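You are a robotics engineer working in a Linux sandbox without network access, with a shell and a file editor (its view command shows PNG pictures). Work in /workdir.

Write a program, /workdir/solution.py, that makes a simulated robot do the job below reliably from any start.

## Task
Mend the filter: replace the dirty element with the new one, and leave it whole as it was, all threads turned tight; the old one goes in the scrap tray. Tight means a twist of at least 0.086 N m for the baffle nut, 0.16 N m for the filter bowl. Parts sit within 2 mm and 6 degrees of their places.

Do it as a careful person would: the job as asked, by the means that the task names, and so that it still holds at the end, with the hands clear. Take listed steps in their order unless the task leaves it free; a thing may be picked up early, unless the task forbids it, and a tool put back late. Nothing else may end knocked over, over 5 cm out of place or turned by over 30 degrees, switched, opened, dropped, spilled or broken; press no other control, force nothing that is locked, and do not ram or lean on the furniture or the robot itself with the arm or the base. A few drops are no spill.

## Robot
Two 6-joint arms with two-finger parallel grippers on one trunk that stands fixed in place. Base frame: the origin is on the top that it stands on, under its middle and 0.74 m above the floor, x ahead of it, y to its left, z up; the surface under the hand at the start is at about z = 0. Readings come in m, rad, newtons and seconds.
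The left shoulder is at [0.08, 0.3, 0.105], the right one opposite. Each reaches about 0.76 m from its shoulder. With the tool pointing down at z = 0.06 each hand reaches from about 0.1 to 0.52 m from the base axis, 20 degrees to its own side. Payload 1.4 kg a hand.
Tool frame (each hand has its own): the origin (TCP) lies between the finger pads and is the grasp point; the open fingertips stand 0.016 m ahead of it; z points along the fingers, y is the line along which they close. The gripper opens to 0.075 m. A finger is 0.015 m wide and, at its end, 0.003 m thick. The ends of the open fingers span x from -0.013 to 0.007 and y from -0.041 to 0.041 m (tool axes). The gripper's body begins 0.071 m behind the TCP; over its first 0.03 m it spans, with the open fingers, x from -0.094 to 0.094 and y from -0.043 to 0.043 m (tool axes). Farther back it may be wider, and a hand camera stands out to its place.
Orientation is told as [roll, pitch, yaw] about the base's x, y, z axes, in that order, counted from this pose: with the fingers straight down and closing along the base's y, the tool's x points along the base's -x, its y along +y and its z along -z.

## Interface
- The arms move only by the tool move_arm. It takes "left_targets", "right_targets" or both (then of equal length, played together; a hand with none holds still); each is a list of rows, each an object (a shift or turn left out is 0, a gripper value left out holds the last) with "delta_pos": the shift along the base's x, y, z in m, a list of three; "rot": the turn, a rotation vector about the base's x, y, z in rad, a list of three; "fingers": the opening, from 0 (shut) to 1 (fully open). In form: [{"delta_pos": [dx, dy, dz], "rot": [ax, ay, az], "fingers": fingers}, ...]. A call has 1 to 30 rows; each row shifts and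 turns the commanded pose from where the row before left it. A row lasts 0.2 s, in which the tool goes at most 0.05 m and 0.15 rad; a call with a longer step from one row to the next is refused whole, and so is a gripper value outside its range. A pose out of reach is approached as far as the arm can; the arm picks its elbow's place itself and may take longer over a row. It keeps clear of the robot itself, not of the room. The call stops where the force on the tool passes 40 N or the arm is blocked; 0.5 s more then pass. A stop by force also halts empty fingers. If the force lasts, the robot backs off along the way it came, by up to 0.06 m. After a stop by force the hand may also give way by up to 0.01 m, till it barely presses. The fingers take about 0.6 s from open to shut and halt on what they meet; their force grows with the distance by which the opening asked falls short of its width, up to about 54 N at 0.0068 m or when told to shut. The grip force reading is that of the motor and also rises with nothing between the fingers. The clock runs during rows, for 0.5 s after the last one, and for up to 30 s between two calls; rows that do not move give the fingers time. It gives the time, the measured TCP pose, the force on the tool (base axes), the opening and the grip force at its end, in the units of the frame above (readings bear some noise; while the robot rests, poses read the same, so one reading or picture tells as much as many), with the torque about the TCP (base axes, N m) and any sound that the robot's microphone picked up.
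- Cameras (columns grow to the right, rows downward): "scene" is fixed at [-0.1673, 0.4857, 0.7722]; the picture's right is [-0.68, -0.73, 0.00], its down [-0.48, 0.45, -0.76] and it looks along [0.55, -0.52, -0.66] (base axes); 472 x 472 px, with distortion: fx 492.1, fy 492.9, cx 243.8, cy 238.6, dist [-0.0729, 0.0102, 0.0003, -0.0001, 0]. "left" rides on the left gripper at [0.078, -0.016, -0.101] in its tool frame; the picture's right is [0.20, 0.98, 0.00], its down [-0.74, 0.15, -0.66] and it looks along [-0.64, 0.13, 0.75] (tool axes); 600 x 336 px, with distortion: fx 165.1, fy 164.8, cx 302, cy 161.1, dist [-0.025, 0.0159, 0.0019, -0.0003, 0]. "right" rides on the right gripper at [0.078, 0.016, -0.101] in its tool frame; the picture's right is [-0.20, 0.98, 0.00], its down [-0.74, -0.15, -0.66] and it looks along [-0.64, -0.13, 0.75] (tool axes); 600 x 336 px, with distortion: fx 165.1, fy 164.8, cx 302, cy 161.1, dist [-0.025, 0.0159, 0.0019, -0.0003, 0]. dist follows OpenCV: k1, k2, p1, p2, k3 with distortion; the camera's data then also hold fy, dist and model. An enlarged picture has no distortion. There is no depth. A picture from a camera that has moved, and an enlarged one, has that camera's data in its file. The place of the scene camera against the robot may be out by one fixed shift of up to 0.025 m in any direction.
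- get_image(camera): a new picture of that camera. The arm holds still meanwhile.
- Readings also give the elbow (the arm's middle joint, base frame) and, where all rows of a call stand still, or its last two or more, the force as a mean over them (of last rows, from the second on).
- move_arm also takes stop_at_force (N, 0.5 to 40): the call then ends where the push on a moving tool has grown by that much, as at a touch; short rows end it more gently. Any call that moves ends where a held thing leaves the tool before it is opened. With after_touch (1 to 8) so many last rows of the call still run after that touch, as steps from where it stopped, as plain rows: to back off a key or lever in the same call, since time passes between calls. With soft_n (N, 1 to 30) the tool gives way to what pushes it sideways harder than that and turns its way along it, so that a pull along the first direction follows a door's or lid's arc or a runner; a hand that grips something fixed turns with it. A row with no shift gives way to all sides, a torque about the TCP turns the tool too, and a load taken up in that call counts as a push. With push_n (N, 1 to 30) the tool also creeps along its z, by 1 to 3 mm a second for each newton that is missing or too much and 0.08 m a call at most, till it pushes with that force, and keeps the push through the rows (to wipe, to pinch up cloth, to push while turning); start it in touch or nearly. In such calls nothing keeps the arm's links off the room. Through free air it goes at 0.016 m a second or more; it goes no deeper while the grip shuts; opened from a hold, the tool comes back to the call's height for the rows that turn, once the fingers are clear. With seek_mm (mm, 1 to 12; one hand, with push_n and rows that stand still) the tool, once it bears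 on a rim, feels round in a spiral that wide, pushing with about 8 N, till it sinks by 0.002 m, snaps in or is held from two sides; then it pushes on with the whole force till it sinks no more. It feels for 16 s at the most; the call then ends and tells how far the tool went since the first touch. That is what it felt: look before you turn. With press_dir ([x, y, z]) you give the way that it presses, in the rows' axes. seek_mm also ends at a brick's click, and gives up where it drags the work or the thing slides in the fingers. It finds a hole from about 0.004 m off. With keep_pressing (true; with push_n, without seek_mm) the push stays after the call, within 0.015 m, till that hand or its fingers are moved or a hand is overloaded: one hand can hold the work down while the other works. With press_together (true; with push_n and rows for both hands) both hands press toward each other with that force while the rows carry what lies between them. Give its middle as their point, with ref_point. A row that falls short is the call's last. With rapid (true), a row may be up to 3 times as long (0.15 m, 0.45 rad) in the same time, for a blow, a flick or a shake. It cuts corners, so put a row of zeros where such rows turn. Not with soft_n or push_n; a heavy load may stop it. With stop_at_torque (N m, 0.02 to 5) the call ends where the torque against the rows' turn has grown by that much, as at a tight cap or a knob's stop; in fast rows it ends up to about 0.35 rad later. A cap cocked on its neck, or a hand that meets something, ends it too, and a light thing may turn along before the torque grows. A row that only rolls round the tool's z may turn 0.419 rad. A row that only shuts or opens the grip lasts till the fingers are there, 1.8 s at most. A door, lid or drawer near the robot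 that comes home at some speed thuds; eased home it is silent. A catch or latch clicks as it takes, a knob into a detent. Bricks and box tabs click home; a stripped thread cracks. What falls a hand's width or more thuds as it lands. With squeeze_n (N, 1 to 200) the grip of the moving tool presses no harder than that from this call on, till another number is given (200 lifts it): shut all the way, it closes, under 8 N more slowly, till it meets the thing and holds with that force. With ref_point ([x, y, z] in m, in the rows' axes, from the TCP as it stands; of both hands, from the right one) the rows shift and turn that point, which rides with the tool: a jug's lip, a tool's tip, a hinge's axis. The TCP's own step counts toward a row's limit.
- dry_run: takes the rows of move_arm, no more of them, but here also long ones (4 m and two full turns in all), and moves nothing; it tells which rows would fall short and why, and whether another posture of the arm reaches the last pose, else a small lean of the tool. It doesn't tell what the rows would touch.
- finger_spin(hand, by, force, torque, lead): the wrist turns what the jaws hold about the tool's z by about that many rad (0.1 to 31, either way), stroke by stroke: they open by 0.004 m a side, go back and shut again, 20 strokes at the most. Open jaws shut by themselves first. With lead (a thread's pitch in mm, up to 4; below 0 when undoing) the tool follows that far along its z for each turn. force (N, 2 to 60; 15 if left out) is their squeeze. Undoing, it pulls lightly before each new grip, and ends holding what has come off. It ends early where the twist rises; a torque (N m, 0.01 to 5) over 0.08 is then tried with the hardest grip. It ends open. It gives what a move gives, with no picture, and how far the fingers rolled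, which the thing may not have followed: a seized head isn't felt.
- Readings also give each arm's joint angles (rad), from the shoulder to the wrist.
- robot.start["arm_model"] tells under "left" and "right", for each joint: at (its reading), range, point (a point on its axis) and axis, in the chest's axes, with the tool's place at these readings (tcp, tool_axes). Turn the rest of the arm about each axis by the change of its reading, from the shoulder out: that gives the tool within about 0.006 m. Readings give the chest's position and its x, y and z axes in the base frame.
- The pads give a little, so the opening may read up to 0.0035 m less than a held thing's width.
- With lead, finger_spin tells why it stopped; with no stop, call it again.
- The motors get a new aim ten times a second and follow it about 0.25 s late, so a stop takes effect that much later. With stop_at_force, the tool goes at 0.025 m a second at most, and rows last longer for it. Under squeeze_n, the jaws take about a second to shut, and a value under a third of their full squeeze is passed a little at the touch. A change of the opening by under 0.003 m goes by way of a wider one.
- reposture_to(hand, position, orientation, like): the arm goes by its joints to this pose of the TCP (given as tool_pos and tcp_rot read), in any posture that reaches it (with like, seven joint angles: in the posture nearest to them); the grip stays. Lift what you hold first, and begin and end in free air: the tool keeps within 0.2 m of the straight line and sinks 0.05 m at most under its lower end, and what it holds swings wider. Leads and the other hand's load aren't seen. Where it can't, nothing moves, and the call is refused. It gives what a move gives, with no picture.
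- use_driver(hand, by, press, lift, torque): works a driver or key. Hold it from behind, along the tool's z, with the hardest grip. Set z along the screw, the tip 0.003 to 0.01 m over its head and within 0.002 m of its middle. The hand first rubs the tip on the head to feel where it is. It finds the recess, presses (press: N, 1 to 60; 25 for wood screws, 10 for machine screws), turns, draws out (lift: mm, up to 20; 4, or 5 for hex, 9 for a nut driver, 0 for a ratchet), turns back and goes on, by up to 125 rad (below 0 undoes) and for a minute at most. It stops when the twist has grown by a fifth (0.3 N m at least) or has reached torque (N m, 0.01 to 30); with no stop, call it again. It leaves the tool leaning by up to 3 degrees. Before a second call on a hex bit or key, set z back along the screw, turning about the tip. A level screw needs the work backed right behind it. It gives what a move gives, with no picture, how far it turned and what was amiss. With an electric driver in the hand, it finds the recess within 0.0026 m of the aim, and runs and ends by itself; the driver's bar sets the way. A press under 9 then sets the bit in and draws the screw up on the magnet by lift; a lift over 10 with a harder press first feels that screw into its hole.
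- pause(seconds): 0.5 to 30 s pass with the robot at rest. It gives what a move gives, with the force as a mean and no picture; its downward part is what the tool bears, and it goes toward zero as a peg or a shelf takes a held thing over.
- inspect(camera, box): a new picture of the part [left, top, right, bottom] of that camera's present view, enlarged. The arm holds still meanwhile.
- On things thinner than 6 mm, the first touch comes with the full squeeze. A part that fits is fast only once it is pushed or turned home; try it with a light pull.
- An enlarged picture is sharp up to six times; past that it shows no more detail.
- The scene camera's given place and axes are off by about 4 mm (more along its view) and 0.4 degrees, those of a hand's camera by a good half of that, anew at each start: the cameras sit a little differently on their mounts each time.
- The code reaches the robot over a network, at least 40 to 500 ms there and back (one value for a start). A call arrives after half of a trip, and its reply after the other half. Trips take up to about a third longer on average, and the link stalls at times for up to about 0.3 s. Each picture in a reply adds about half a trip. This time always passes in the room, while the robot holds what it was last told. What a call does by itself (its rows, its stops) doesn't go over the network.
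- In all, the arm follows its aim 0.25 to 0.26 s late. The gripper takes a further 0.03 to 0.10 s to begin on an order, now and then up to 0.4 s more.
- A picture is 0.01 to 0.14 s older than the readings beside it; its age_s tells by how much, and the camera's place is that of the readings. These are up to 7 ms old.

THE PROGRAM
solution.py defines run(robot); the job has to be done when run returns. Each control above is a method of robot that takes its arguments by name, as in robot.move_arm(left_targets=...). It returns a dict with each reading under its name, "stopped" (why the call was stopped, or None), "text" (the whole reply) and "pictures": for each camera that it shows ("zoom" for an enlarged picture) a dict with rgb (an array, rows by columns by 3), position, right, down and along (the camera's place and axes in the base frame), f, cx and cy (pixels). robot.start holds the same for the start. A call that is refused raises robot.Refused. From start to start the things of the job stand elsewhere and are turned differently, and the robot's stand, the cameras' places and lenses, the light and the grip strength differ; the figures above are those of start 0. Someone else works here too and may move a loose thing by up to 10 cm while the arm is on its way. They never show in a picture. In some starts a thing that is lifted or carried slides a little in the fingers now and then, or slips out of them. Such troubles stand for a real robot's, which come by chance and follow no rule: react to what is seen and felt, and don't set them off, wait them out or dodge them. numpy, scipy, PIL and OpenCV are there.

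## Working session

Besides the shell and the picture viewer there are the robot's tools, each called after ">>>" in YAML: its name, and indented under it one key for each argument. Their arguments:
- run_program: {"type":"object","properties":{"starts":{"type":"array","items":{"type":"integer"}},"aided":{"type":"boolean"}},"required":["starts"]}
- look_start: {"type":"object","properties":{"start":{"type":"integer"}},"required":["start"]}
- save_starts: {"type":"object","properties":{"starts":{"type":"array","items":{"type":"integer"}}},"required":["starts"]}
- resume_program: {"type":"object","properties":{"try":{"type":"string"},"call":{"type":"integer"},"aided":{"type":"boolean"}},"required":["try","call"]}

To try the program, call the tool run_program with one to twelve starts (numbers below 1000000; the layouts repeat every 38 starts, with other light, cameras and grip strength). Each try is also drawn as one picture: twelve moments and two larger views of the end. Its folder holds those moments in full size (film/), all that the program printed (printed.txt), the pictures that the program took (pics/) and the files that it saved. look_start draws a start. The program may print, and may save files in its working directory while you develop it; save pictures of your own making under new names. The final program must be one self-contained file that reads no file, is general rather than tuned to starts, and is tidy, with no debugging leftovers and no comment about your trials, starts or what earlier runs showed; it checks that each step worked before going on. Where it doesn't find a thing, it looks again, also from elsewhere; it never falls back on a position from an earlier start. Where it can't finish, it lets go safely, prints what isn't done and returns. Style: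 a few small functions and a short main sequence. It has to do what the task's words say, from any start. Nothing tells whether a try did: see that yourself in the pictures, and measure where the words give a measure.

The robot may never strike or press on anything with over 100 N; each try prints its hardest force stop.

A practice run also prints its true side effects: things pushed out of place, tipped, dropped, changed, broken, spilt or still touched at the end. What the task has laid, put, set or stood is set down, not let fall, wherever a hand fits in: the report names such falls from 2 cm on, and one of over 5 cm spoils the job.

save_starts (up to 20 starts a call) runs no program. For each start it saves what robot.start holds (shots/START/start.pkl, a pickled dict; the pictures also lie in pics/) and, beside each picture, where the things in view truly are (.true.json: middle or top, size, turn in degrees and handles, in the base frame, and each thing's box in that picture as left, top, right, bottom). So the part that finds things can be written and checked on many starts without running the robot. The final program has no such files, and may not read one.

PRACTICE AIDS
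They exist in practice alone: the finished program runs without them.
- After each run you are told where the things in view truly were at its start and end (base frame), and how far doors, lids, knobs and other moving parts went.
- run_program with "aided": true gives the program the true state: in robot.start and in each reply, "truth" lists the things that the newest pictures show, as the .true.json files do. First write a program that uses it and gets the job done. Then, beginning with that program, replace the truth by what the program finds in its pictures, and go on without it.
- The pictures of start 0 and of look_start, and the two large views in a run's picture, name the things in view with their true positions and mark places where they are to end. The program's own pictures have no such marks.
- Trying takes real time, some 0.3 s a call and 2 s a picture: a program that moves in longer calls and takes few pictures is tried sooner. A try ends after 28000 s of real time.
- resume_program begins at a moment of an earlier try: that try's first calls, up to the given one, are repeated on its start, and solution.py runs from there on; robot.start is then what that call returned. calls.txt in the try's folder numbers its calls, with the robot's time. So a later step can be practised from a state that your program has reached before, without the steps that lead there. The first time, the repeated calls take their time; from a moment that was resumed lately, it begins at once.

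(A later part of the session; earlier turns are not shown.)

```bash
cd /workdir && ls && wc -l job.py wrap.py && cat solution.py && sed -n 1,420p job.py
```

```text
__pycache__
ck
core.py
dbg.py
dev.py
dims.py
dims2.py
edge.py
ev.py
fit0.pkl
fit10.pkl
fit15.pkl
fit2.pkl
job.py
job_v1.py
kin.py
lay.py
off.py
parts.py
pics
runs
scenefit.pkl
sheet.py
shots
solution.py
start0
t1.py
t10.py
t2.py
t3.py
t4.py
t5.py
t6.py
t7.py
t8.py
t9.py
vis.py
wrap.py
 1207 job.py
  137 wrap.py
 1344 total
import sys,os; sys.path.insert(0,'/workdir')
import wrap
PLANS={12:{},14:{8:(.25,.01)},11:{6:(.25,.01)},29:{7:(.25,.01)},18:{1:(.7,.015),5:(.25,.015)},19:{2:(.7,.01),6:(.3,.01)},21:{3:(.6,.01),7:(.2,.015)},23:{4:(.6,.015),8:(.2,.02)},
 24:{3:(.1,.0),5:(.3,.02)},27:{5:(.2,.02),6:(.2,.02),7:(.3,.0)},28:{2:(.1,0.),4:(.1,.0)},32:{5:(1.,.0),6:(1.,.0)}}
def run(robot):
    print(os.getcwd())
    s=int(os.getcwd().split('start')[-1]) if 'start' in os.getcwd() else None
    if s is None: raise SystemExit
    wrap.go(robot,hook=wrap.dropper(dict(PLANS[s])))
"""Mend an air filter: take it apart, swap the element, and put it together again.

One arm does the work, guided by the camera on its hand. Things are found by colour and measured by fitting
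their outlines; the filter itself is the target against which the arm's own errors are measured.
"""
from dataclasses import dataclass
from functools import partial
from typing import Callable

import cv2
import numpy as np
from scipy import ndimage
from scipy.spatial.transform import Rotation

X, Y, Z = np.eye(3)
DOWN = np.diag([-1.0, 1.0, -1.0])


class Setback(Exception):
    """A step did not work out."""


# Poses


def unit(v):
    return v / (np.linalg.norm(v, axis=-1, keepdims=True) + 1e-12)


def span(a, b):
    """Level distance between points."""
    return np.linalg.norm(a[..., :2] - b[..., :2], axis=-1)


def wrapped(angle):
    return (angle + np.pi) % (2 * np.pi) - np.pi


def turn(v):
    return Rotation.from_rotvec(v.reshape(-1, 3)).as_matrix().reshape(v.shape + (3,))


def frame(p=(0, 0, 0), R=np.eye(3)):
    p, R = np.asarray(p, float), np.asarray(R)
    T = np.zeros(np.broadcast_shapes(p.shape[:-1], R.shape[:-2]) + (4, 4))
    T[..., :3, :3], T[..., :3, 3], T[..., 3, 3] = R, p, 1
    return T


def standing(p, yaw=0.0):
    return frame(p, turn(np.multiply.outer(yaw, Z)))


def inv(T):
    return np.linalg.inv(T)


def nudge(x):
    return frame(x[..., :3], turn(x[..., 3:]))


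def step(A, B):
    """Shift and turn from pose A to pose B, in the axes that both are given in."""
    R = B[..., :3, :3] @ np.swapaxes(A[..., :3, :3], -1, -2)
    rotation = Rotation.from_matrix(R.reshape(-1, 3, 3)).as_rotvec().reshape(R.shape[:-1])
    return np.concatenate([B[..., :3, 3] - A[..., :3, 3], rotation], -1)


def offset(A, B):
    return step(np.eye(4), inv(A) @ B)


def carry(T, P):
    return P @ np.swapaxes(T[..., :3, :3], -1, -2) + (T[:3, 3] if T.ndim == 2 else T[..., None, :3, 3])


def raised(T, height):
    return frame(np.multiply.outer(height, Z)) @ T


def yaw_of(T):
    return np.arctan2(-T[..., 0, 1], T[..., 1, 1])


def hand_pose(p, yaw=0.0, tilt=0.0):
    return standing(p, yaw) @ frame(R=turn(np.multiply.outer(tilt, -Y)) @ DOWN)


def carrying(held, foot, yaw):
    """The pose of the hand, at this yaw, in which a part held like this stands upright with its foot there."""
    return standing(foot, yaw - yaw_of(inv(held))) @ inv(held)


# Pictures

TONES = np.float32([[1 / 3, 1 / 3, 1 / 3], [1, -1, 0], [0.5, 0.5, -1]])
COLOURS = {  # bounds on how much lighter, redder and yellower than the table
    "table": [(-0.55, 0.55), (-0.1, 0.1), (-0.12, 0.12)],
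    "red": [(-2, 1), (0.6, 3), (-1, 3)],
    "yellow": [(-1, 1), (-1, 0.5), (0.8, 3)],
    "brown": [(-1.3, -0.2), (0.25, 0.6), (0.38, 0.8)],
    "brass": [(-1.3, -0.15), (0.2, 0.6), (0.35, 0.95)],
    "white": [(-0.3, 2), (0.03, 0.3), (0.15, 0.55)],
    "black": [(-3, -0.6), (-0.2, 0.28), (-0.2, 0.4)],
}


class View:
    """A picture with its camera."""

    def __init__(self, picture, table=0):
        axes = np.array([picture["right"], picture["down"], picture["along"]]).T
        self.T = frame(picture["position"], Rotation.from_matrix(axes).as_matrix())
        self.f = np.array([picture["f"], picture.get("fy", picture["f"])])
        self.c = np.array([picture["cx"], picture["cy"]])
        self.k = picture.get("dist", (0, 0))
        self.size = np.array(picture["rgb"].shape[1::-1])
        self.log = np.log(cv2.GaussianBlur(picture["rgb"].astype(np.float32), (0, 0), 0.8) + 25)
        self.table = table

    def bend(self, x):
        r = np.minimum((x * x).sum(-1, keepdims=True), 6)
        return 1 + self.k[0] * r + self.k[1] * r * r

    def pixel(self, P, T=np.eye(4)):
        d = carry(inv(self.T) @ T, P)
        x = d[..., :2] / np.maximum(d[..., 2:], 1e-3)
        return self.c + self.f * x * self.bend(x)

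    def on_plane(self, uv, z):
        x = seen = (np.asarray(uv, float) - self.c) / self.f
        for _ in range(6):
            x = seen / self.bend(x)
        d = np.concatenate([x, np.ones_like(x[..., :1])], -1) @ self.T[:3, :3].T
        return self.T[:3, 3] + d * (z - self.T[2, 3]) / np.minimum(d[..., 2:], -1e-3)

    def holds(self, uv):
        return ((uv >= 2) & (uv <= self.size - 3)).all(-1)

    def eye(self, T=np.eye(4)):
        return carry(inv(T), self.T[:3, 3])

    def floor(self):
        return self.on_plane(np.dstack(np.meshgrid(*map(np.arange, self.size))), 0)

    def table_tone(self):
        floor = self.floor()
        near = (span(floor, self.eye()) < 0.3) & (abs(floor[..., 0] - 0.2) < 0.1)
        return np.median(self.log[near] @ TONES.T, axis=0)

    def mask(self, colour):
        tones, (low, high) = cv2.blur(self.log, (3, 3)) @ TONES.T - self.table, np.transpose(COLOURS[colour])
        return ((tones > low) & (tones < high)).all(-1)

    def shows(self, colour, uv):
        u, v = np.moveaxis(np.clip(uv, 0, self.size - 1).round().astype(int), -1, 0)
        return self.mask(colour)[v, u] & self.holds(uv)

    def spots(self, colour, radius, z):
        """Where, at this height, patches of a colour and about this size lie; the likeliest first."""
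        labels, _ = ndimage.label(ndimage.binary_closing(self.mask(colour)))
        table, found = self.mask("table"), []
        for label in np.flatnonzero(np.bincount(labels.ravel())[1:] >= 10) + 1:
            patch = np.uint8(labels == label)
            spot = self.on_plane(np.argwhere(patch).mean(0)[::-1], z)
            ahead = carry(inv(self.T), spot)
            size = patch.sum() * ahead[2] ** 3 / np.linalg.norm(ahead) / (np.pi * (radius * self.f[0]) ** 2)
            around = table[cv2.dilate(patch, np.ones((11, 11))) > cv2.dilate(patch, np.ones((5, 5)))].mean()
            if 0.1 < size < 4 and span(spot, self.eye()) < 0.65 and (around > 0.3 or colour in ("red", "yellow")):
                found.append((abs(np.log(size)) - around, spot))
        return [spot for _, spot in sorted(found, key=lambda entry: entry[0])]


# Outlines. A row of edges holds a point, the direction along the edge, the outward direction and the kind of contrast.

ANY, BRIGHT, DARK, RED, BLUE, BRASS = range(6)
MIX = np.float32([[0, 0, 0], [.33, .33, .33], [-.33, -.33, -.33], [.5, -.3, -.2], [-.6, 0, .6], [.4, .2, -.6]])


def line(a, b, out, kind, gap=0.002):
    a, b = np.array(a, float), np.array(b, float)
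    n = max(2, int(np.linalg.norm(b - a) / gap))
    s = (np.arange(n)[:, None] + 0.5) / n
    return np.hstack([a + s * (b - a), np.tile(np.r_[unit(b - a), out, kind], (n, 1))])


def circle(r, z, kind, sign=1):
    a = np.linspace(0, 2 * np.pi, int(np.clip(r / 0.0004, 16, 56)), endpoint=False)[:, None]
    d = np.cos(a) * X + np.sin(a) * Y
    return np.hstack([r * d + z * Z, np.cross(Z, d), sign * d, np.full_like(a, kind)])


def front(edges, eye, sign=1):
    return edges[sign * ((eye - edges[:, :3]) * edges[:, 6:9]).sum(1) > 0]


def rim(r, z, end, eye, kind):
    """The half of a cylinder's upper (end 1) or lower (end -1) rim that lies on its outline."""
    if (eye[2] - z) * end > 0:
        return front(circle(r, z, kind), eye, -1)
    edges = front(circle(r, z, kind), eye)
    edges[:, 6:9] = end * Z
    return edges


def flanks(r, low, high, eye, kind):
    e = unit(eye * [1, 1, 0])
    k = min(r / np.hypot(*eye[:2]), 1)
    sides = [k * e + s * np.sqrt(1 - k * k) * np.cross(Z, e) for s in (1, -1)]
    return np.vstack([line(r * d + low * Z, r * d + high * Z, d, kind, 0.0015) for d in sides])


def cylinder(r, low, high, eye, kind):
    return np.vstack([flanks(r, low, high, eye, kind), rim(r, low, -1, eye, kind), rim(r, high, 1, eye, kind)])


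def placed(model, T, eye):
    edges, R = model(carry(inv(T), eye)), T[:3, :3].T
    return np.hstack([carry(T, edges[:, :3]), edges[:, 3:6] @ R, edges[:, 6:9] @ R, edges[:, 9:]])


def past_cylinder(edges, eye, r, low, high, T=np.eye(4), behind=False):
    """Those of the edges that a cylinder does not hide, nor, if asked, stand behind."""
    P, eye = carry(inv(T), edges[:, :3]), carry(inv(T), eye)
    d = eye - P
    a, b = (d[:, :2] ** 2).sum(1), (P * d)[:, :2].sum(1)
    root = np.sqrt(np.maximum(b * b - a * ((P[:, :2] ** 2).sum(1) - r * r), 0))
    ends = (np.array([[low], [high]]) - P[:, 2]) / d[:, 2]
    first, last = np.maximum((-b - root) / a, ends.min(0)), np.minimum((root - b) / a, ends.max(0))
    return edges[np.maximum(first, -1 if behind else 0.004) >= last]


def past_box(edges, eye, low, high):
    a, b = ((np.array(corner) - edges[:, :3]) / (eye - edges[:, :3]) for corner in (low, high))
    return edges[np.maximum(np.minimum(a, b).max(1), 0.004) >= np.maximum(a, b).min(1)]


def head_edges(eye):
    """The filter's foot plate, the blue plugs in its ports and its label."""
    plugs = [frame(0.0245 * Z, turn(s * np.pi / 2 * X)) for s in (1, -1)]
    edges = [placed(lambda e: cylinder(0.008, 0.0355, 0.0395, e, BLUE), T, eye) for T in plugs]
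    for out, along, a, b in [side for s in (1, -1) for side in ((s * X, Y, 0.035, 0.0475), (s * Y, X, 0.0495, 0.033))]:
        if not a < eye @ out < a + 0.02:
            middle = a * out + 0.004 * Z
            edges.append(line(middle - b * along, middle + b * along, out, BRIGHT if eye @ out > a else ANY, 0.003))
    if eye[0] < -0.05:
        corners = [[-0.028, y, z] for y, z in ((-0.022, 0.014), (0.022, 0.014), (0.022, 0.036), (-0.022, 0.036))]
        edges += [line(corners[i], corners[i - 3], out, BRIGHT) for i, out in enumerate((-Z, Y, Z, -Y))]
    edges = past_box(np.vstack(edges), eye, [-0.0275, -0.0275, 0], [0.0275, 0.0275, 0.044])
    for T in plugs:
        edges = past_cylinder(past_cylinder(edges, eye, 0.0095, 0.028, 0.035, T), eye, 0.0077, 0.028, 0.039, T)
    return edges


def guard_edges(eye):
    inner = [front(circle(0.023, 0.06, RED, -1), eye, -1)] * int(eye[2] > 0.08)
    return np.vstack([cylinder(0.026, 0, 0.06, eye, RED), *inner])


def drain_edges(eye):
    collar = np.vstack([rim(0.0043, 0.0742, -1, eye, BRASS), flanks(0.0043, 0.0742, 0.078, eye, BRASS)])
    return np.vstack([rim(0.003, 0.084, 1, eye, BRASS), collar])


def bowl_edges(eye):
    """The dark ring at the foot of the clear bowl, as far as the dome does not veil it; its flanks, dome and drain."""
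    upper = front(circle(0.022, 0.0092, DARK), eye)
    upper[:, 6:9] = Z
    inner = np.vstack([front(circle(0.019, 0, DARK, -1), eye), front(circle(0.019, 0.0092, DARK, -1), eye, -1)])
    inner = inner[abs(inner[:, :3] @ np.cross(Z, unit(eye * [1, 1, 0]))) < 0.016]
    ring = np.vstack([rim(0.022, 0, -1, eye, DARK), rim(0.022, 0.0092, 1, eye, DARK), upper, inner])
    glass = [flanks(0.022, 0.012, 0.06, eye, ANY)[::3], front(circle(0.02, 0.07, BRIGHT), eye)]
    return np.vstack([past_cylinder(ring, eye, 0.021, 0.07, 0.074), *glass, drain_edges(eye)])


def nut_edges(eye):
    flange = np.vstack([rim(0.0144, 0, -1, eye, DARK), rim(0.0144, 0.002, 1, eye, DARK)])
    knob = np.vstack([rim(0.01, 0.0174, 1, eye, DARK), flanks(0.01, 0.006, 0.017, eye, DARK)])
    return np.vstack([past_cylinder(flange, eye, 0.0105, 0.0025, 0.018, behind=True),
                      past_cylinder(knob, eye, 0.0148, 0, 0.002, behind=True)])


def element_edges(eye):
    face = [front(circle(0.012, 0.028, ANY), eye), circle(0.005, 0.028, ANY)] * int(eye[2] > 0.05)
    return np.vstack([cylinder(0.012, 0, 0.028, eye, ANY), *face])


def tray_edges(eye):
    sides = [side for s in (1, -1) for side in ((s * X, Y, 0.05, 0.034), (s * Y, X, 0.04, 0.044))]
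    middles = [a * out + (0.001 if eye @ out > a else 0.029) * Z for out, _, a, _ in sides]
    return np.vstack([line(m - b * along, m + b * along, out, BRASS, 0.003) for m, (out, along, _, b) in zip(middles, sides)])


def finger_edges(gap):
    edges = []
    for s in (1, -1):
        profile = (0.0003, 0.0152), (0.0029, 0.0152), (0.0087, -0.0135), (0.018, -0.034)
        a, b, c, d = [[0.0052, s * (gap / 2 + y), z] for y, z in profile]
        edges += [line(a, b, Z, DARK, 0.0003), line(b, c, s * Y, DARK, 0.001), line(c, d, s * Y, DARK, 0.001)]
    return np.vstack(edges)


def filter_edges(stack):
    """The outline of the filter with these parts on it, the innermost first, each at its height."""
    def model(eye):
        edges = head_edges(eye) if BOWL in stack else np.vstack([head_edges(eye), circle(0.0174, 0.054, DARK)])
        edges = past_cylinder(past_cylinder(edges, eye, 0.017, 0.044, 0.0535), eye, 0.0045, 0.054, 0.092)
        for part, z in stack.items():
            edges = past_cylinder(edges, eye, part.radius + 0.0005, z, z + part.height)
        shown = [(part.edges, z) for part, z in stack.items()][-1:] + [(drain_edges, BOWL.seat)] * (GUARD in stack)
        return np.vstack([edges] + [placed(outline, frame(z * Z), eye) for outline, z in shown])
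    return model


# The things of the job


@dataclass(frozen=True)
class Thing:
    name: str
    edges: Callable
    colour: str
    radius: float
    height: float
    width: float = 0  # the opening that reads when it is gripped
    grip: float = 0  # height of the TCP over its foot
    tilt: float = 0  # of the hand that takes it
    squeeze: float = 0
    seat: float = 0  # height of its foot when it sits on the filter
    mouth: float = 0  # height at which its foot is held up when it is not centred
    turns: float = 0
    pitch: float = 0
    twist: float = 0  # the reading, with the wrist's friction, at which it is safely tight

    def patch(self):
        """The radius and height of what shows its colour: of the clear bowl, that is the drain."""
        return (0.005, 0.078) if self is BOWL else (self.radius, self.height / 2)

    def leans(self):
        """The angles from upright at which it can come to rest."""
        return {TRAY: [0], NUT: [0, 1.84, np.pi]}.get(self, [0, np.pi / 2])

    def resting(self, lean):
        """Its pose with its middle over the origin and its top fallen toward x."""
        height = abs(self.radius * np.sin(lean) + self.height / 2 * np.cos(lean))
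        return frame(height * Z, turn(lean * Y)) @ frame(-self.height / 2 * Z)

    def held(self, tilt=0.0):
        return inv(hand_pose([0 if self is NUT else -0.002, 0, self.grip], 0.0, tilt))


GUARD = Thing("bowl guard", guard_edges, "red", 0.026, 0.06, 0.0512, 0.044, 0.3, 25, 0.044, 0.114)
BOWL = Thing("filter bowl", bowl_edges, "brass", 0.022, 0.084, 0.0432, 0.034, 0, 30, 0.044, 0.0535, 2, 0.0025, 0.4)
NUT = Thing("baffle nut", nut_edges, "black", 0.0145, 0.018, 0.0192, 0.023, 0, 36, 0.082, 0.09, 6, 0.00125, 0.24)
OLD = Thing("dirty element", element_edges, "brown", 0.012, 0.028, 0.0232, 0.023, 0.3, 12, 0.054, 0.09)
NEW = Thing("new element", element_edges, "white", 0.012, 0.028, 0.0232, 0.023, 0.3, 12, 0.054, 0.09)
TRAY = Thing("scrap tray", tray_edges, "yellow", 0.055, 0.03)
WHOLE = {part: part.seat for part in (OLD, NUT, BOWL, GUARD)}
STUD_TOP, TRAY_FLOOR = 0.09, 0.004


# Fitting an outline to a picture


def drawn(view, edges, T):
    uv = view.pixel(edges[:, :3], T)
    along = unit(view.pixel(edges[:, :3] + 1e-4 * edges[:, 3:6], T) - uv)
    out = along[:, ::-1] * [1, -1]
    out *= np.sign(((view.pixel(edges[:, :3] + 1e-4 * edges[:, 6:9], T) - uv) * out).sum(1))[:, None]
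    return uv, along, out


def contrast(drop, kind):
    signed = np.einsum("n...c,nc->n...", drop, MIX[kind])
    signed[kind == ANY] = 0.8 * np.sqrt((drop[kind == ANY] ** 2).mean(-1))
    return np.maximum(signed, 0)


def nearest_edges(view, uv, along, out, kind, spread):
    """How many pixels outward of each point the picture has an edge of its kind, and how clear that is."""
    reach = round(max(3 * spread, 3) + 2)
    s = np.arange(-reach, reach + 0.1, 0.5)
    scans = [np.float32(uv[:, None] + out[:, None] * s[:, None] + side * along[:, None]) for side in (-1.5, 0, 1.5)]
    colour = np.mean([cv2.remap(view.log, at, None, cv2.INTER_LINEAR, borderMode=cv2.BORDER_REPLICATE) for at in scans], 0)
    g = contrast(colour[:, :-4] - colour[:, 4:], kind)
    a, b, c, s = g[:, :-2], g[:, 1:-1], g[:, 2:], s[3:-3]
    merit = ((b >= a) & (b > c)) * b / (b + 0.08) * np.exp(-0.5 * (s / (spread + 0.7)) ** 2)
    best = np.arange(len(uv)), merit.argmax(1)
    a, b, c = a[best], b[best], c[best]
    miss = s[best[1]] + 0.5 * np.clip(0.5 * (a - c) / np.minimum(a - 2 * b + c, -1e-6), -0.5, 0.5)
    return miss, (merit[best] > 0) * view.holds(uv) * b * b / (b * b + 0.05 ** 2)


def best_shift(view, edges, T, search, coarse=3):
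    """The shift in pixels, up to search, that lays the most of these edges on edges of the picture."""
    uv, _, out = drawn(view, edges, T)
    small = cv2.resize(view.log, None, fx=1 / coarse, fy=1 / coarse, interpolation=cv2.INTER_AREA)
    m = int(search / coarse)
    du, dv = [np.pad(cv2.Sobel(small, cv2.CV_32F, *d, scale=-0.25), [(2 * m, 2 * m)] * 2 + [(0, 0)]) for d in ((1, 0), (0, 1))]
    cells = np.round((uv + 0.5) / coarse - 0.5).astype(int) + m
    inside = ((cells >= 0) & (cells < np.array(du.shape[1::-1]) - 2 * m)).all(1)
    votes = np.zeros((2 * m + 1, 2 * m + 1), np.float32)
    for (u, v), n, kind in zip(cells[inside], np.float32(out[inside]), edges[inside, 9:].astype(int)):
        window = np.s_[v:v + 2 * m + 1, u:u + 2 * m + 1]
        g = contrast((du[window] * n[0] + dv[window] * n[1])[None], kind)[0]
        votes += g / (g + 0.1)
    v, u = np.unravel_index(cv2.GaussianBlur(votes, (0, 0), 0.8).argmax(), votes.shape)
    return np.array([u - m, v - m]) * coarse


class Fit:
    """The pose T near a guess at which a model's edges lie on the picture's; score is the share that do."""

    def __init__(self, view, model, guess, doubt, search=0, spread=5):
        doubt = np.asarray(doubt, float)
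        prior = np.linalg.inv(np.diag(doubt ** 2) if doubt.ndim == 1 else doubt)
        x = np.zeros(6)

        def linearise():
            T = guess @ nudge(x)
```

```bash
cd /workdir && sed -n 420,820p job.py
```

```text
            T = guess @ nudge(x)
            edges = model(view.eye(T))
            uv = np.array([view.pixel(edges[:, :3], U) for U in guess @ nudge(x + 1e-5 * np.eye(7, 6))])
            return T, edges, np.moveaxis(uv[:6] - uv[6], 0, -1) / 1e-5

        if search:
            T, edges, J = linearise()
            J = J.mean(0)
            x = np.linalg.solve(J.T @ J + prior, J.T @ best_shift(view, edges, T, search))
        for s in np.r_[np.geomspace(spread, 0.7, 10), 0.7, 0.7]:
            T, edges, J = linearise()
            uv, along, out = drawn(view, edges, T)
            miss, weight = nearest_edges(view, uv, along, out, edges[:, 9].astype(int), s)
            J, dx = np.einsum("nk,nkj->nj", out, J), np.zeros(6)
            for _ in range(4):
                w = weight / (1 + ((miss - J @ dx) / s) ** 2) ** 2 / (2 * s) ** 2
                self.cov = np.linalg.inv(J.T @ (J * w[:, None]) + prior)
                dx = self.cov @ (J.T @ (w * miss) - prior @ x)
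            x = x + dx
        self.T, self.coloured = guess @ nudge(x), (uv - 3 * out)[edges[:, 9] == edges[:, 9].max()]
        self.score = (weight * (abs(miss) < 1)).sum() / max(view.holds(uv).sum(), 0.6 * len(uv))


def best_fit(view, model, guesses, doubt, **options):
    return max((Fit(view, model, guess, doubt, **options) for guess in guesses), key=lambda fit: fit.score)


# One arm with its camera


class Arm:
    """Moves an arm by its true poses: those read, corrected by the errors that pictures of the filter have shown.

    The errors are offsets of the joints (6), their sag (3), the tool's misplacement (6) and the filter's place (3).
    """

    JOINTS = [0, 1, 3, 4, 5, 6]
    FRICTION = np.array([5, 9.5, 10, 7, 6.5, 7]) / 1000

    def __init__(self, robot, side):
        self.robot, self.side, self.reply, self.heard = robot, side, robot.start, ""
        model, chest = robot.start["arm_model"][side], np.array(robot.start["chest position"])
        self.home, self.range, points, axes = (np.array(model[key])[self.JOINTS] for key in ("at", "range", "point", "axis"))
        self.points, self.axes, self.base = points + chest, unit(axes), points[0] + chest
        self.tool = frame(model["tcp"] + chest, Rotation.from_matrix(np.array(model["tool_axes"]).T).as_matrix())
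        self.lens = View(robot.start["pictures"][side])
        self.mount, self.table = inv(self.tool) @ self.lens.T, None
        self.errors = np.zeros(18)
        self.doubt = np.diag(np.r_[0.03, [0.04] * 4, 0.06, [0.04] * 3, [0.003] * 3, [0.008] * 3, 0.03, 0.03, 0.2] ** 2)
        self.q, self.aim, self.drag = self.home, self.home, np.zeros(6)

    def chain(self, q):
        T, points, axes = np.eye(4), [], []
        for i in range(6):
            points.append(np.broadcast_to(T[..., :3, :3] @ self.points[i] + T[..., :3, 3], q.shape[:-1] + (3,)))
            axes.append(np.broadcast_to(T[..., :3, :3] @ self.axes[i], q.shape[:-1] + (3,)))
            R = turn((q[..., i] - self.home[i])[..., None] * self.axes[i])
            T = T @ frame(self.points[i] - R @ self.points[i], R)
        return T @ self.tool, np.stack(points, -2), np.stack(axes, -2)

    def read_pose(self, q):
        return self.chain(q)[0]

    def true_pose(self, q, errors=None):
        e = self.errors if errors is None else errors
        T, points, axes = self.chain(q)
        weight = T @ [-0.044, 0, -0.13, 1]
        sag = e[..., 6:9] * np.cross(axes, weight[..., None, :3] - points)[..., 1:4, 2]
        sag = np.concatenate([0 * sag[..., :1], sag, 0 * sag[..., :2]], -1)
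        return self.read_pose(q + e[..., :6] + sag) @ nudge(e[..., 9:15])

    @property
    def pose(self):
        return self.true_pose(self.q)

    def bearing(self, p):
        return np.arctan2(p[..., 1] - self.base[1], p[..., 0] - self.base[0])

    def posture(self, bearing, roll):
        """Joints that hold the hand high and near, looking down."""
        bearing, roll = np.broadcast_arrays(bearing * np.sign(self.axes[0, 2]), roll * np.sign(self.axes[5, 2]))
        return np.stack([bearing, *np.multiply.outer([-0.25, 1.75, 1.45, 1.57], np.ones(roll.shape)), roll], -1)

    def joints(self, T, q=None, pose=None):
        """Joints for these poses; not a number where there are none."""
        if q is None:
            bearing = self.bearing(T[..., :3, 3])
            q = self.posture(bearing, wrapped(yaw_of(T) - bearing))
        for _ in range(25):
            now, points, axes = self.chain(q)
            miss = step((pose or self.true_pose)(q), T)
            if abs(miss).max() < 2e-5:
                break
            J = np.concatenate([np.cross(axes, now[..., None, :3, 3] - points), axes], -1)
            dq = np.linalg.solve(J @ np.swapaxes(J, -1, -2) + 1e-4 * np.eye(6), J @ miss[..., None])[..., 0]
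            q = q + dq / np.maximum(1, abs(dq).max(-1, keepdims=True) / 0.5)
        return np.where(abs(miss).max(-1, keepdims=True) < 1e-3, q, np.nan)

    def slack(self, q):
        return np.nan_to_num(np.minimum(q - self.range[:, 0], self.range[:, 1] - q).min(-1), nan=-9)

    def reach(self, poses):
        """Joints for a row of poses, with the hand leaning and giving way outward by as little as the wrist needs."""
        out, leans = unit((poses[:, :3, 3] - self.base) * [1, 1, 0]), np.arange(0, 1.2, 0.05)[:, None, None]
        q = self.joints(frame(poses[:, :3, 3] + 0.06 * leans * out, turn(leans * np.cross(out, Z)) @ poses[:, :3, :3]))
        fits = self.slack(q) > 0.01
        if not fits.any(0).all():
            raise Setback("a place is out of reach")
        return q[fits.argmax(0), np.arange(len(poses))]

    def allowed(self, T):
        """Whether the robot would let the hand come down to this pose without meeting its own body."""
        try:
            down = self.reach(raised(T, np.array([0.1, 0.05, 0])))
        except Setback:
            return False
        way = [*np.linspace(self.aim, self.posture(self.bearing(T[:3, 3]), 0.0), 12), *down]
        return "fall short" not in self.robot.dry_run(**{self.side + "_targets": self.rows(way)})["text"]

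    def rows(self, way):
        poses = self.read_pose(np.array(way))
        return [{"delta_pos": d[:3].tolist(), "rot": d[3:].tolist()} for d in step(poses[:-1], poses[1:])]

    def reading(self, name):
        return self.reply[f"{self.side}_{name}"]

    def send(self, rows, **options):
        self.reply = self.robot.move_arm(**{self.side + "_targets": rows}, **options)
        self.heard += self.reply["text"].partition("heard")[2]
        R = Rotation.from_euler("xyz", self.reading("tcp_rot")).as_matrix() @ DOWN
        rough = np.array(self.reading("joint angles"))[self.JOINTS]
        self.q = self.joints(frame(self.reading("tool_pos"), R), rough, self.read_pose)
        if self.reply["stopped"]:
            self.aim, self.drag = self.q, np.zeros(6)
        return self.reply["stopped"]

    def follow(self, path, gap=None, bound=False, **options):
        """Run through joint positions, one a row, leading each joint by its friction; false if a twist ended it.

        A move that ends bound, in touch with something, leaves its push standing for the next one to take back.
        """
        if self.slack(path).min() < -0.02:
            raise Setback("a place is out of reach")
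        last, limit = self.aim - self.FRICTION * self.drag, np.array([0.048, 0.147]) * (3 if options.get("rapid") else 1)
        while len(path):
            aims = [self.aim]
            while len(path) and len(aims) < 28:
                self.drag = np.clip(self.drag + (path[0] - last) / 0.003, -1, 1)
                aim = path[0] + self.FRICTION * self.drag
                d = step(*self.read_pose(np.array([aims[-1], aim])))
                aims += list(np.linspace(aims[-1], aim, int(max(np.linalg.norm(d.reshape(2, 3), axis=1) / limit)) + 2)[1:])
                last, path = path[0], path[1:]
            rows = self.rows(aims)
            if gap is not None:
                rows[0]["fingers"] = min(gap / 0.075, 1.0)
            if stopped := self.send(rows, **options):
                if "stop_at_torque" in options:
                    return False
                raise Setback(stopped)
            self.aim = aims[-1] if bound else self.q + self.FRICTION * self.drag
        return True

    def straight(self, T, pace=0.02, **options):
        now = self.pose
        d = step(now, T)
        n = int(max(np.linalg.norm(d[:3]) / pace, np.linalg.norm(d[3:]) / 0.1)) + 1
        s = np.arange(1, n + 1)[:, None] / n
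        self.follow(self.joints(frame(now[:3, 3] + s * d[:3], turn(s * d[3:]) @ now[:3, :3])), **options)

    def settle(self, T, within=0.0008, tries=3, **options):
        def miss():
            return np.linalg.norm((self.pose - T)[:3, 3] * [1, 1, 0.5])

        for _ in range(tries):
            if miss() > within:
                self.straight(T, **options)
        if miss() > 0.006:
            raise Setback("the hand does not get to its place")

    def swing(self, stops, **options):
        """Go by the joints through these joint positions, at an even pace."""
        dense = np.vstack([np.linspace(a, b, 8) for a, b in zip([self.q, *stops], stops)])
        poses = self.read_pose(dense)
        sizes = np.linalg.norm(step(poses[:-1], poses[1:]).reshape(-1, 2, 3), axis=2)
        rows = np.r_[0, np.cumsum((sizes / [0.032, 0.12]).max(1))]
        at = np.linspace(0, rows[-1], int(rows[-1]) + 2)[1:]
        self.follow(np.transpose([np.interp(at, rows, joint) for joint in dense.T]), **options)

    def fingers(self, gap, **options):
        self.send([{"fingers": min(gap / 0.075, 1.0)}], **options)

    def look(self, at=None, radius=None):
        """A picture from the hand, whole or enlarged about a point, with the camera's corrected place."""
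        self.lens.T = self.pose @ self.mount
        if at is None:
            picture = self.robot.get_image(camera=self.side)["pictures"][self.side]
        else:
            size = self.lens.size
            half = np.clip(radius * self.lens.f[0] / carry(inv(self.lens.T), at)[2], 28, size[1] / 2) * size / size[1]
            middle = np.clip(self.lens.pixel(at), half, size - half)
            box = np.round(np.r_[middle - half, middle + half]).astype(int).tolist()
            picture = self.robot.inspect(camera=self.side, box=box)["pictures"]["zoom"]
        view = View(picture)
        view.T = self.lens.T
        view.table = self.table = view.table_tone() if self.table is None else self.table
        return view

    def find_mount(self):
        """Measure where the camera sits from the fingers in its picture."""
        view, gap = self.look(self.pose[:3, 3], 0.04), self.reading("finger_gap")
        fit = Fit(view, lambda eye: finger_edges(gap), self.pose, [0.003] * 3 + [1e-4] * 3, search=30)
        if fit.score > 0.5:
            self.mount = inv(fit.T) @ view.T
        return fit.score > 0.5

    def head(self, errors=None):
        """The filter's place."""
        e = self.errors if errors is None else errors
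        return standing(e[..., 15:] * [1, 1, 0], e[..., 17])

    def calibrate(self, view, model, search):
        """Fit the filter in a fresh picture and correct the errors by it, as in a Kalman filter."""
        def seen(errors):
            return inv(self.true_pose(self.q, errors) @ self.mount) @ self.head(errors)

        def slopes(errors):
            return offset(seen(errors), seen(errors + 1e-5 * np.eye(18))).T / 1e-5

        doubt = self.doubt + np.diag(np.r_[[0.002] * 6, [0] * 3, [0.0003] * 3, [0] * 6] ** 2)
        H = slopes(self.errors)
        fit = Fit(view, model, self.head(), H @ doubt @ H.T + np.diag([0.001] * 3 + [0.005] * 3) ** 2, search)
        sure = fit.score > (0.45 if search > 30 else 0.36)
        if sure:
            measured, errors = inv(view.T) @ fit.T, self.errors
            noise = fit.cov + np.diag([0.0002] * 3 + [0.004] * 3) ** 2
            for _ in range(3):
                H = slopes(errors)
                gain = doubt @ H.T @ np.linalg.inv(H @ doubt @ H.T + noise)
                errors = self.errors + gain @ (offset(seen(errors), measured) + H @ (errors - self.errors))
            self.errors, self.doubt = errors, doubt - gain @ H @ doubt
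        return sure

    def sight_filter(self):
        """Look for the filter by its red guard from where the hand is, and take its place from the picture."""
        for spot in self.look().spots(GUARD.colour, GUARD.radius, 0.08)[:3]:
            view, model = self.look(spot - 0.03 * Z, 0.1), filter_edges(WHOLE)
            guesses = standing(spot * [1, 1, 0], np.arange(8) * np.pi / 4)
            fit = best_fit(view, model, guesses, [0.02, 0.02, 0.02, 0.05, 0.05, 0.3], search=45, spread=8)
            if fit.score > 0.5:
                self.errors[15:] = *fit.T[:2, 3], yaw_of(fit.T)
                return self.calibrate(view, model, search=60)
        return False


# What stands in the way


def hand_points(gap):
    """Points on the outside of the hand, in the tool's frame."""
    finger = [(0.006, 0.003, 0.016), (-0.003, 0.003, 0.016), (-0.013, 0.006, 0), (-0.03, 0.01, -0.02), (-0.05, 0.015, -0.038),
              (-0.072, 0.018, -0.047), (-0.096, 0.02, -0.05), (0.006, 0.012, -0.02), (0.006, 0.028, -0.055)]
    fingers = [(x, s * (gap / 2 + y), z) for x, y, z in finger for s in (1, -1)]
    body = [(x, y, -0.06) for x in np.linspace(-0.094, 0.008, 5) for y in (-0.043, 0, 0.043)]
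    camera = [(x, y, -0.09) for x in (0.04, 0.07, 0.1) for y in (-0.035, 0, 0.035)]
    return np.array(fingers + body + camera)


class Room:
    """A map of where bare table has been seen. Anything else is taken to rise steeply from its border."""

    CELL, CORNER = 0.005, np.array([-0.1, -0.9, 0])

    def __init__(self):
        self.cells = self.CORNER + self.CELL * np.dstack([*np.indices((170, 360)), np.zeros((170, 360))])
        self.bare = np.zeros(self.cells.shape[:2], bool)
        self.margin = np.zeros(self.bare.shape)

    def note(self, view, head):
        uv = view.pixel(self.cells)
        seen = (view.shows("table", uv) | view.shows("yellow", uv)) & (span(self.cells, view.eye()) < 0.5)
        self.bare |= ndimage.binary_opening(seen, np.ones((3, 3)))
        unknown = ~self.bare & (self.cells[..., 0] > 0.12) & (span(self.cells, head) > 0.06)
        unknown = ndimage.binary_opening(unknown, np.ones((7, 7)))
        self.margin = self.CELL * (ndimage.distance_transform_edt(~unknown) - ndimage.distance_transform_edt(unknown))

    def clearance(self, P, posts):
        """Distance of points from the unknown and from upright cylinders, given as (foot, radius, height)."""
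        cell = np.clip((P - self.CORNER)[..., :2] / self.CELL + 0.5, 0, np.array(self.bare.shape) - 1).astype(int)
        room = self.margin[cell[..., 0], cell[..., 1]] + np.maximum(P[..., 2] - 0.02, 0) / 2
        for foot, radius, height in posts:
            room = np.minimum(room, np.hypot(np.maximum(span(P, foot) - radius, 0), np.maximum(P[..., 2] - height, 0)))
        return room


# The job

LOOKOUTS = [(0, 1.4), (0, 0), (0, -1.4), (-0.7, -0.7), (-0.7, 1.4), (0.7, 0.7), (0.7, -1.4), (1.1, 0), (-1.1, 0)]
SWEEP = 1.9  # a stroke rolls the hand from this far to one side to as far to the other
YAWS = np.linspace(-1.8, 1.8, 13)
OPENING = 0.026  # by how much the open fingers are wider than the part


class Job:
    def __init__(self, robot):
        self.arms = [Arm(robot, side) for side in ("left", "right")]
        self.arm, self.room = self.arms[0], Room()
        self.stack = dict(WHOLE)  # the parts on the filter, with the heights of their feet
        self.place, self.lean = {}, {}  # where the loose things rest, and how far from upright
        self.spoilt = []  # posts where something unseen was felt
        self.load = self.held = None  # the part in the hand, and its pose in the tool's frame

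    @property
    def axis(self):
        return self.arm.head()[:3, 3]

    @property
    def top(self):
        return max([STUD_TOP] + [z + part.height for part, z in self.stack.items()])

    @property
    def roll(self):
        return wrapped(yaw_of(self.arm.pose) - self.arm.bearing(self.axis))

    @property
    def foot(self):
        return (self.arm.pose @ self.held)[:3, 3]

    def over(self, z, roll):
        """The hand's pose that brings the foot of its part onto the filter's axis, rolled from straight ahead."""
        return carrying(self.held, self.axis + np.multiply.outer(z, Z), self.arm.bearing(self.axis) + roll)

    # Finding the way

    def posts(self, without=None):
        posts = [(np.zeros(3), 0.065, 1), (self.axis, 0.04, 0.045)] + [(arm.base, 0.04, 0.13) for arm in self.arms]
        posts += [(arm.pose[:3, 3], 0.07, 1) for arm in self.arms if arm is not self.arm] + self.spoilt
        if without is not self.stack:
            posts += [(self.axis, max([0.005] + [part.radius for part in self.stack]), self.top)]
        for thing, T in self.place.items():
            if thing is TRAY:
                posts += [(p, 0.002, TRAY.height) for p in carry(T, tray_edges(np.zeros(3))[::3, :3])]
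            elif thing is not without:
                posts.append((T[:3, 3], thing.radius, thing.height))
        return posts

    def choose(self, poses, cost, gap, lift, without=None):
        """The index of the cheapest of these poses that the arm reaches, also lifted, with room around the hand."""
        arm = self.arm
        slack = arm.slack(arm.joints(np.array([poses, raised(poses, lift)]))).min(0)
        room = self.room.clearance(carry(poses, hand_points(gap)), self.posts(without)).min(-1)
        cost = cost + 150 * np.maximum(0.02 - room, 0) + 10 * np.maximum(0.08 - slack, 0)
        fair = np.argwhere((slack > 0.02) & (room > 0.003))
        for index in sorted(map(tuple, fair), key=cost.__getitem__)[:40]:
            if arm.allowed(poses[index]):
                return index
        raise Setback("the hand has no room or does not reach")

    def travel(self, goal, gap=None):
        """Go up, across over everything, and down to a pose."""
        arm, now = self.arm, self.arm.pose
        hang = (np.linalg.norm(self.held[:3, 3]) + 0.005 if self.load else 0.016)
        level = max(self.top + hang + 0.015, goal[2, 3]) if span(now[:3, 3], goal[:3, 3]) > 0.015 else goal[2, 3]
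        up = arm.reach(raised(now, np.linspace(0, level - now[2, 3], 4)[1:])) if now[2, 3] < level else arm.q[None]
        down = arm.reach(raised(goal, np.linspace(level - goal[2, 3], 0, 4)))
        s = np.linspace(0, 1, 9)[1:-1, None]
        ways = up[-1] + s * (down[0] - up[-1]) - np.multiply.outer([0, 0.1, 0.2, 0.3], np.sin(np.pi * s) * np.eye(6)[1])
        points = np.vstack([hand_points(arm.reading("finger_gap")), hang * Z])
        room = self.room.clearance(carry(arm.true_pose(ways), points), self.posts()).min((1, 2))
        arm.swing([*up, *ways[np.minimum(room, 0.012).argmax()], *down], gap=gap)

    # Looking

    def choose_arm(self):
        for arm in self.arms:
            arm.swing([arm.q - 0.25 * np.eye(6)[1]])
        for bearing, roll in LOOKOUTS:
            near = {}
            for arm in self.arms:
                arm.swing([arm.posture(bearing, -roll * np.sign(arm.base[1]))], gap=0.075)
                if arm.sight_filter() and span(arm.head()[:3, 3], arm.base) < 0.42:
                    near[arm] = span(arm.head()[:3, 3], arm.base)
            if near:
                return min(near, key=near.get)
        raise Setback("the filter is not to be seen")

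    def measure_arm(self):
        """Picture the filter from several sides to learn the arm's errors."""
        arm, good = self.arm, 0
        for height, roll, tilt in [(0.19, 0, 0.3), (0.17, 1.5, 0), (0.17, 0, 0.55), (0.17, -1.5, 0)] * 2:
            arm.swing(arm.reach(hand_pose(self.axis + height * Z, arm.bearing(self.axis) + roll, tilt)[None]))
            good += self.see_filter(search=60, radius=0.085) or arm.sight_filter()
            if good == 4:
                return
        raise Setback("the filter cannot be measured")

    def survey(self):
        self.arm = arm = self.choose_arm()
        for idle in set(self.arms) - {arm}:
            idle.swing([idle.posture(0, 0)])
        for bearing, roll in LOOKOUTS:
            if arm.find_mount():
```

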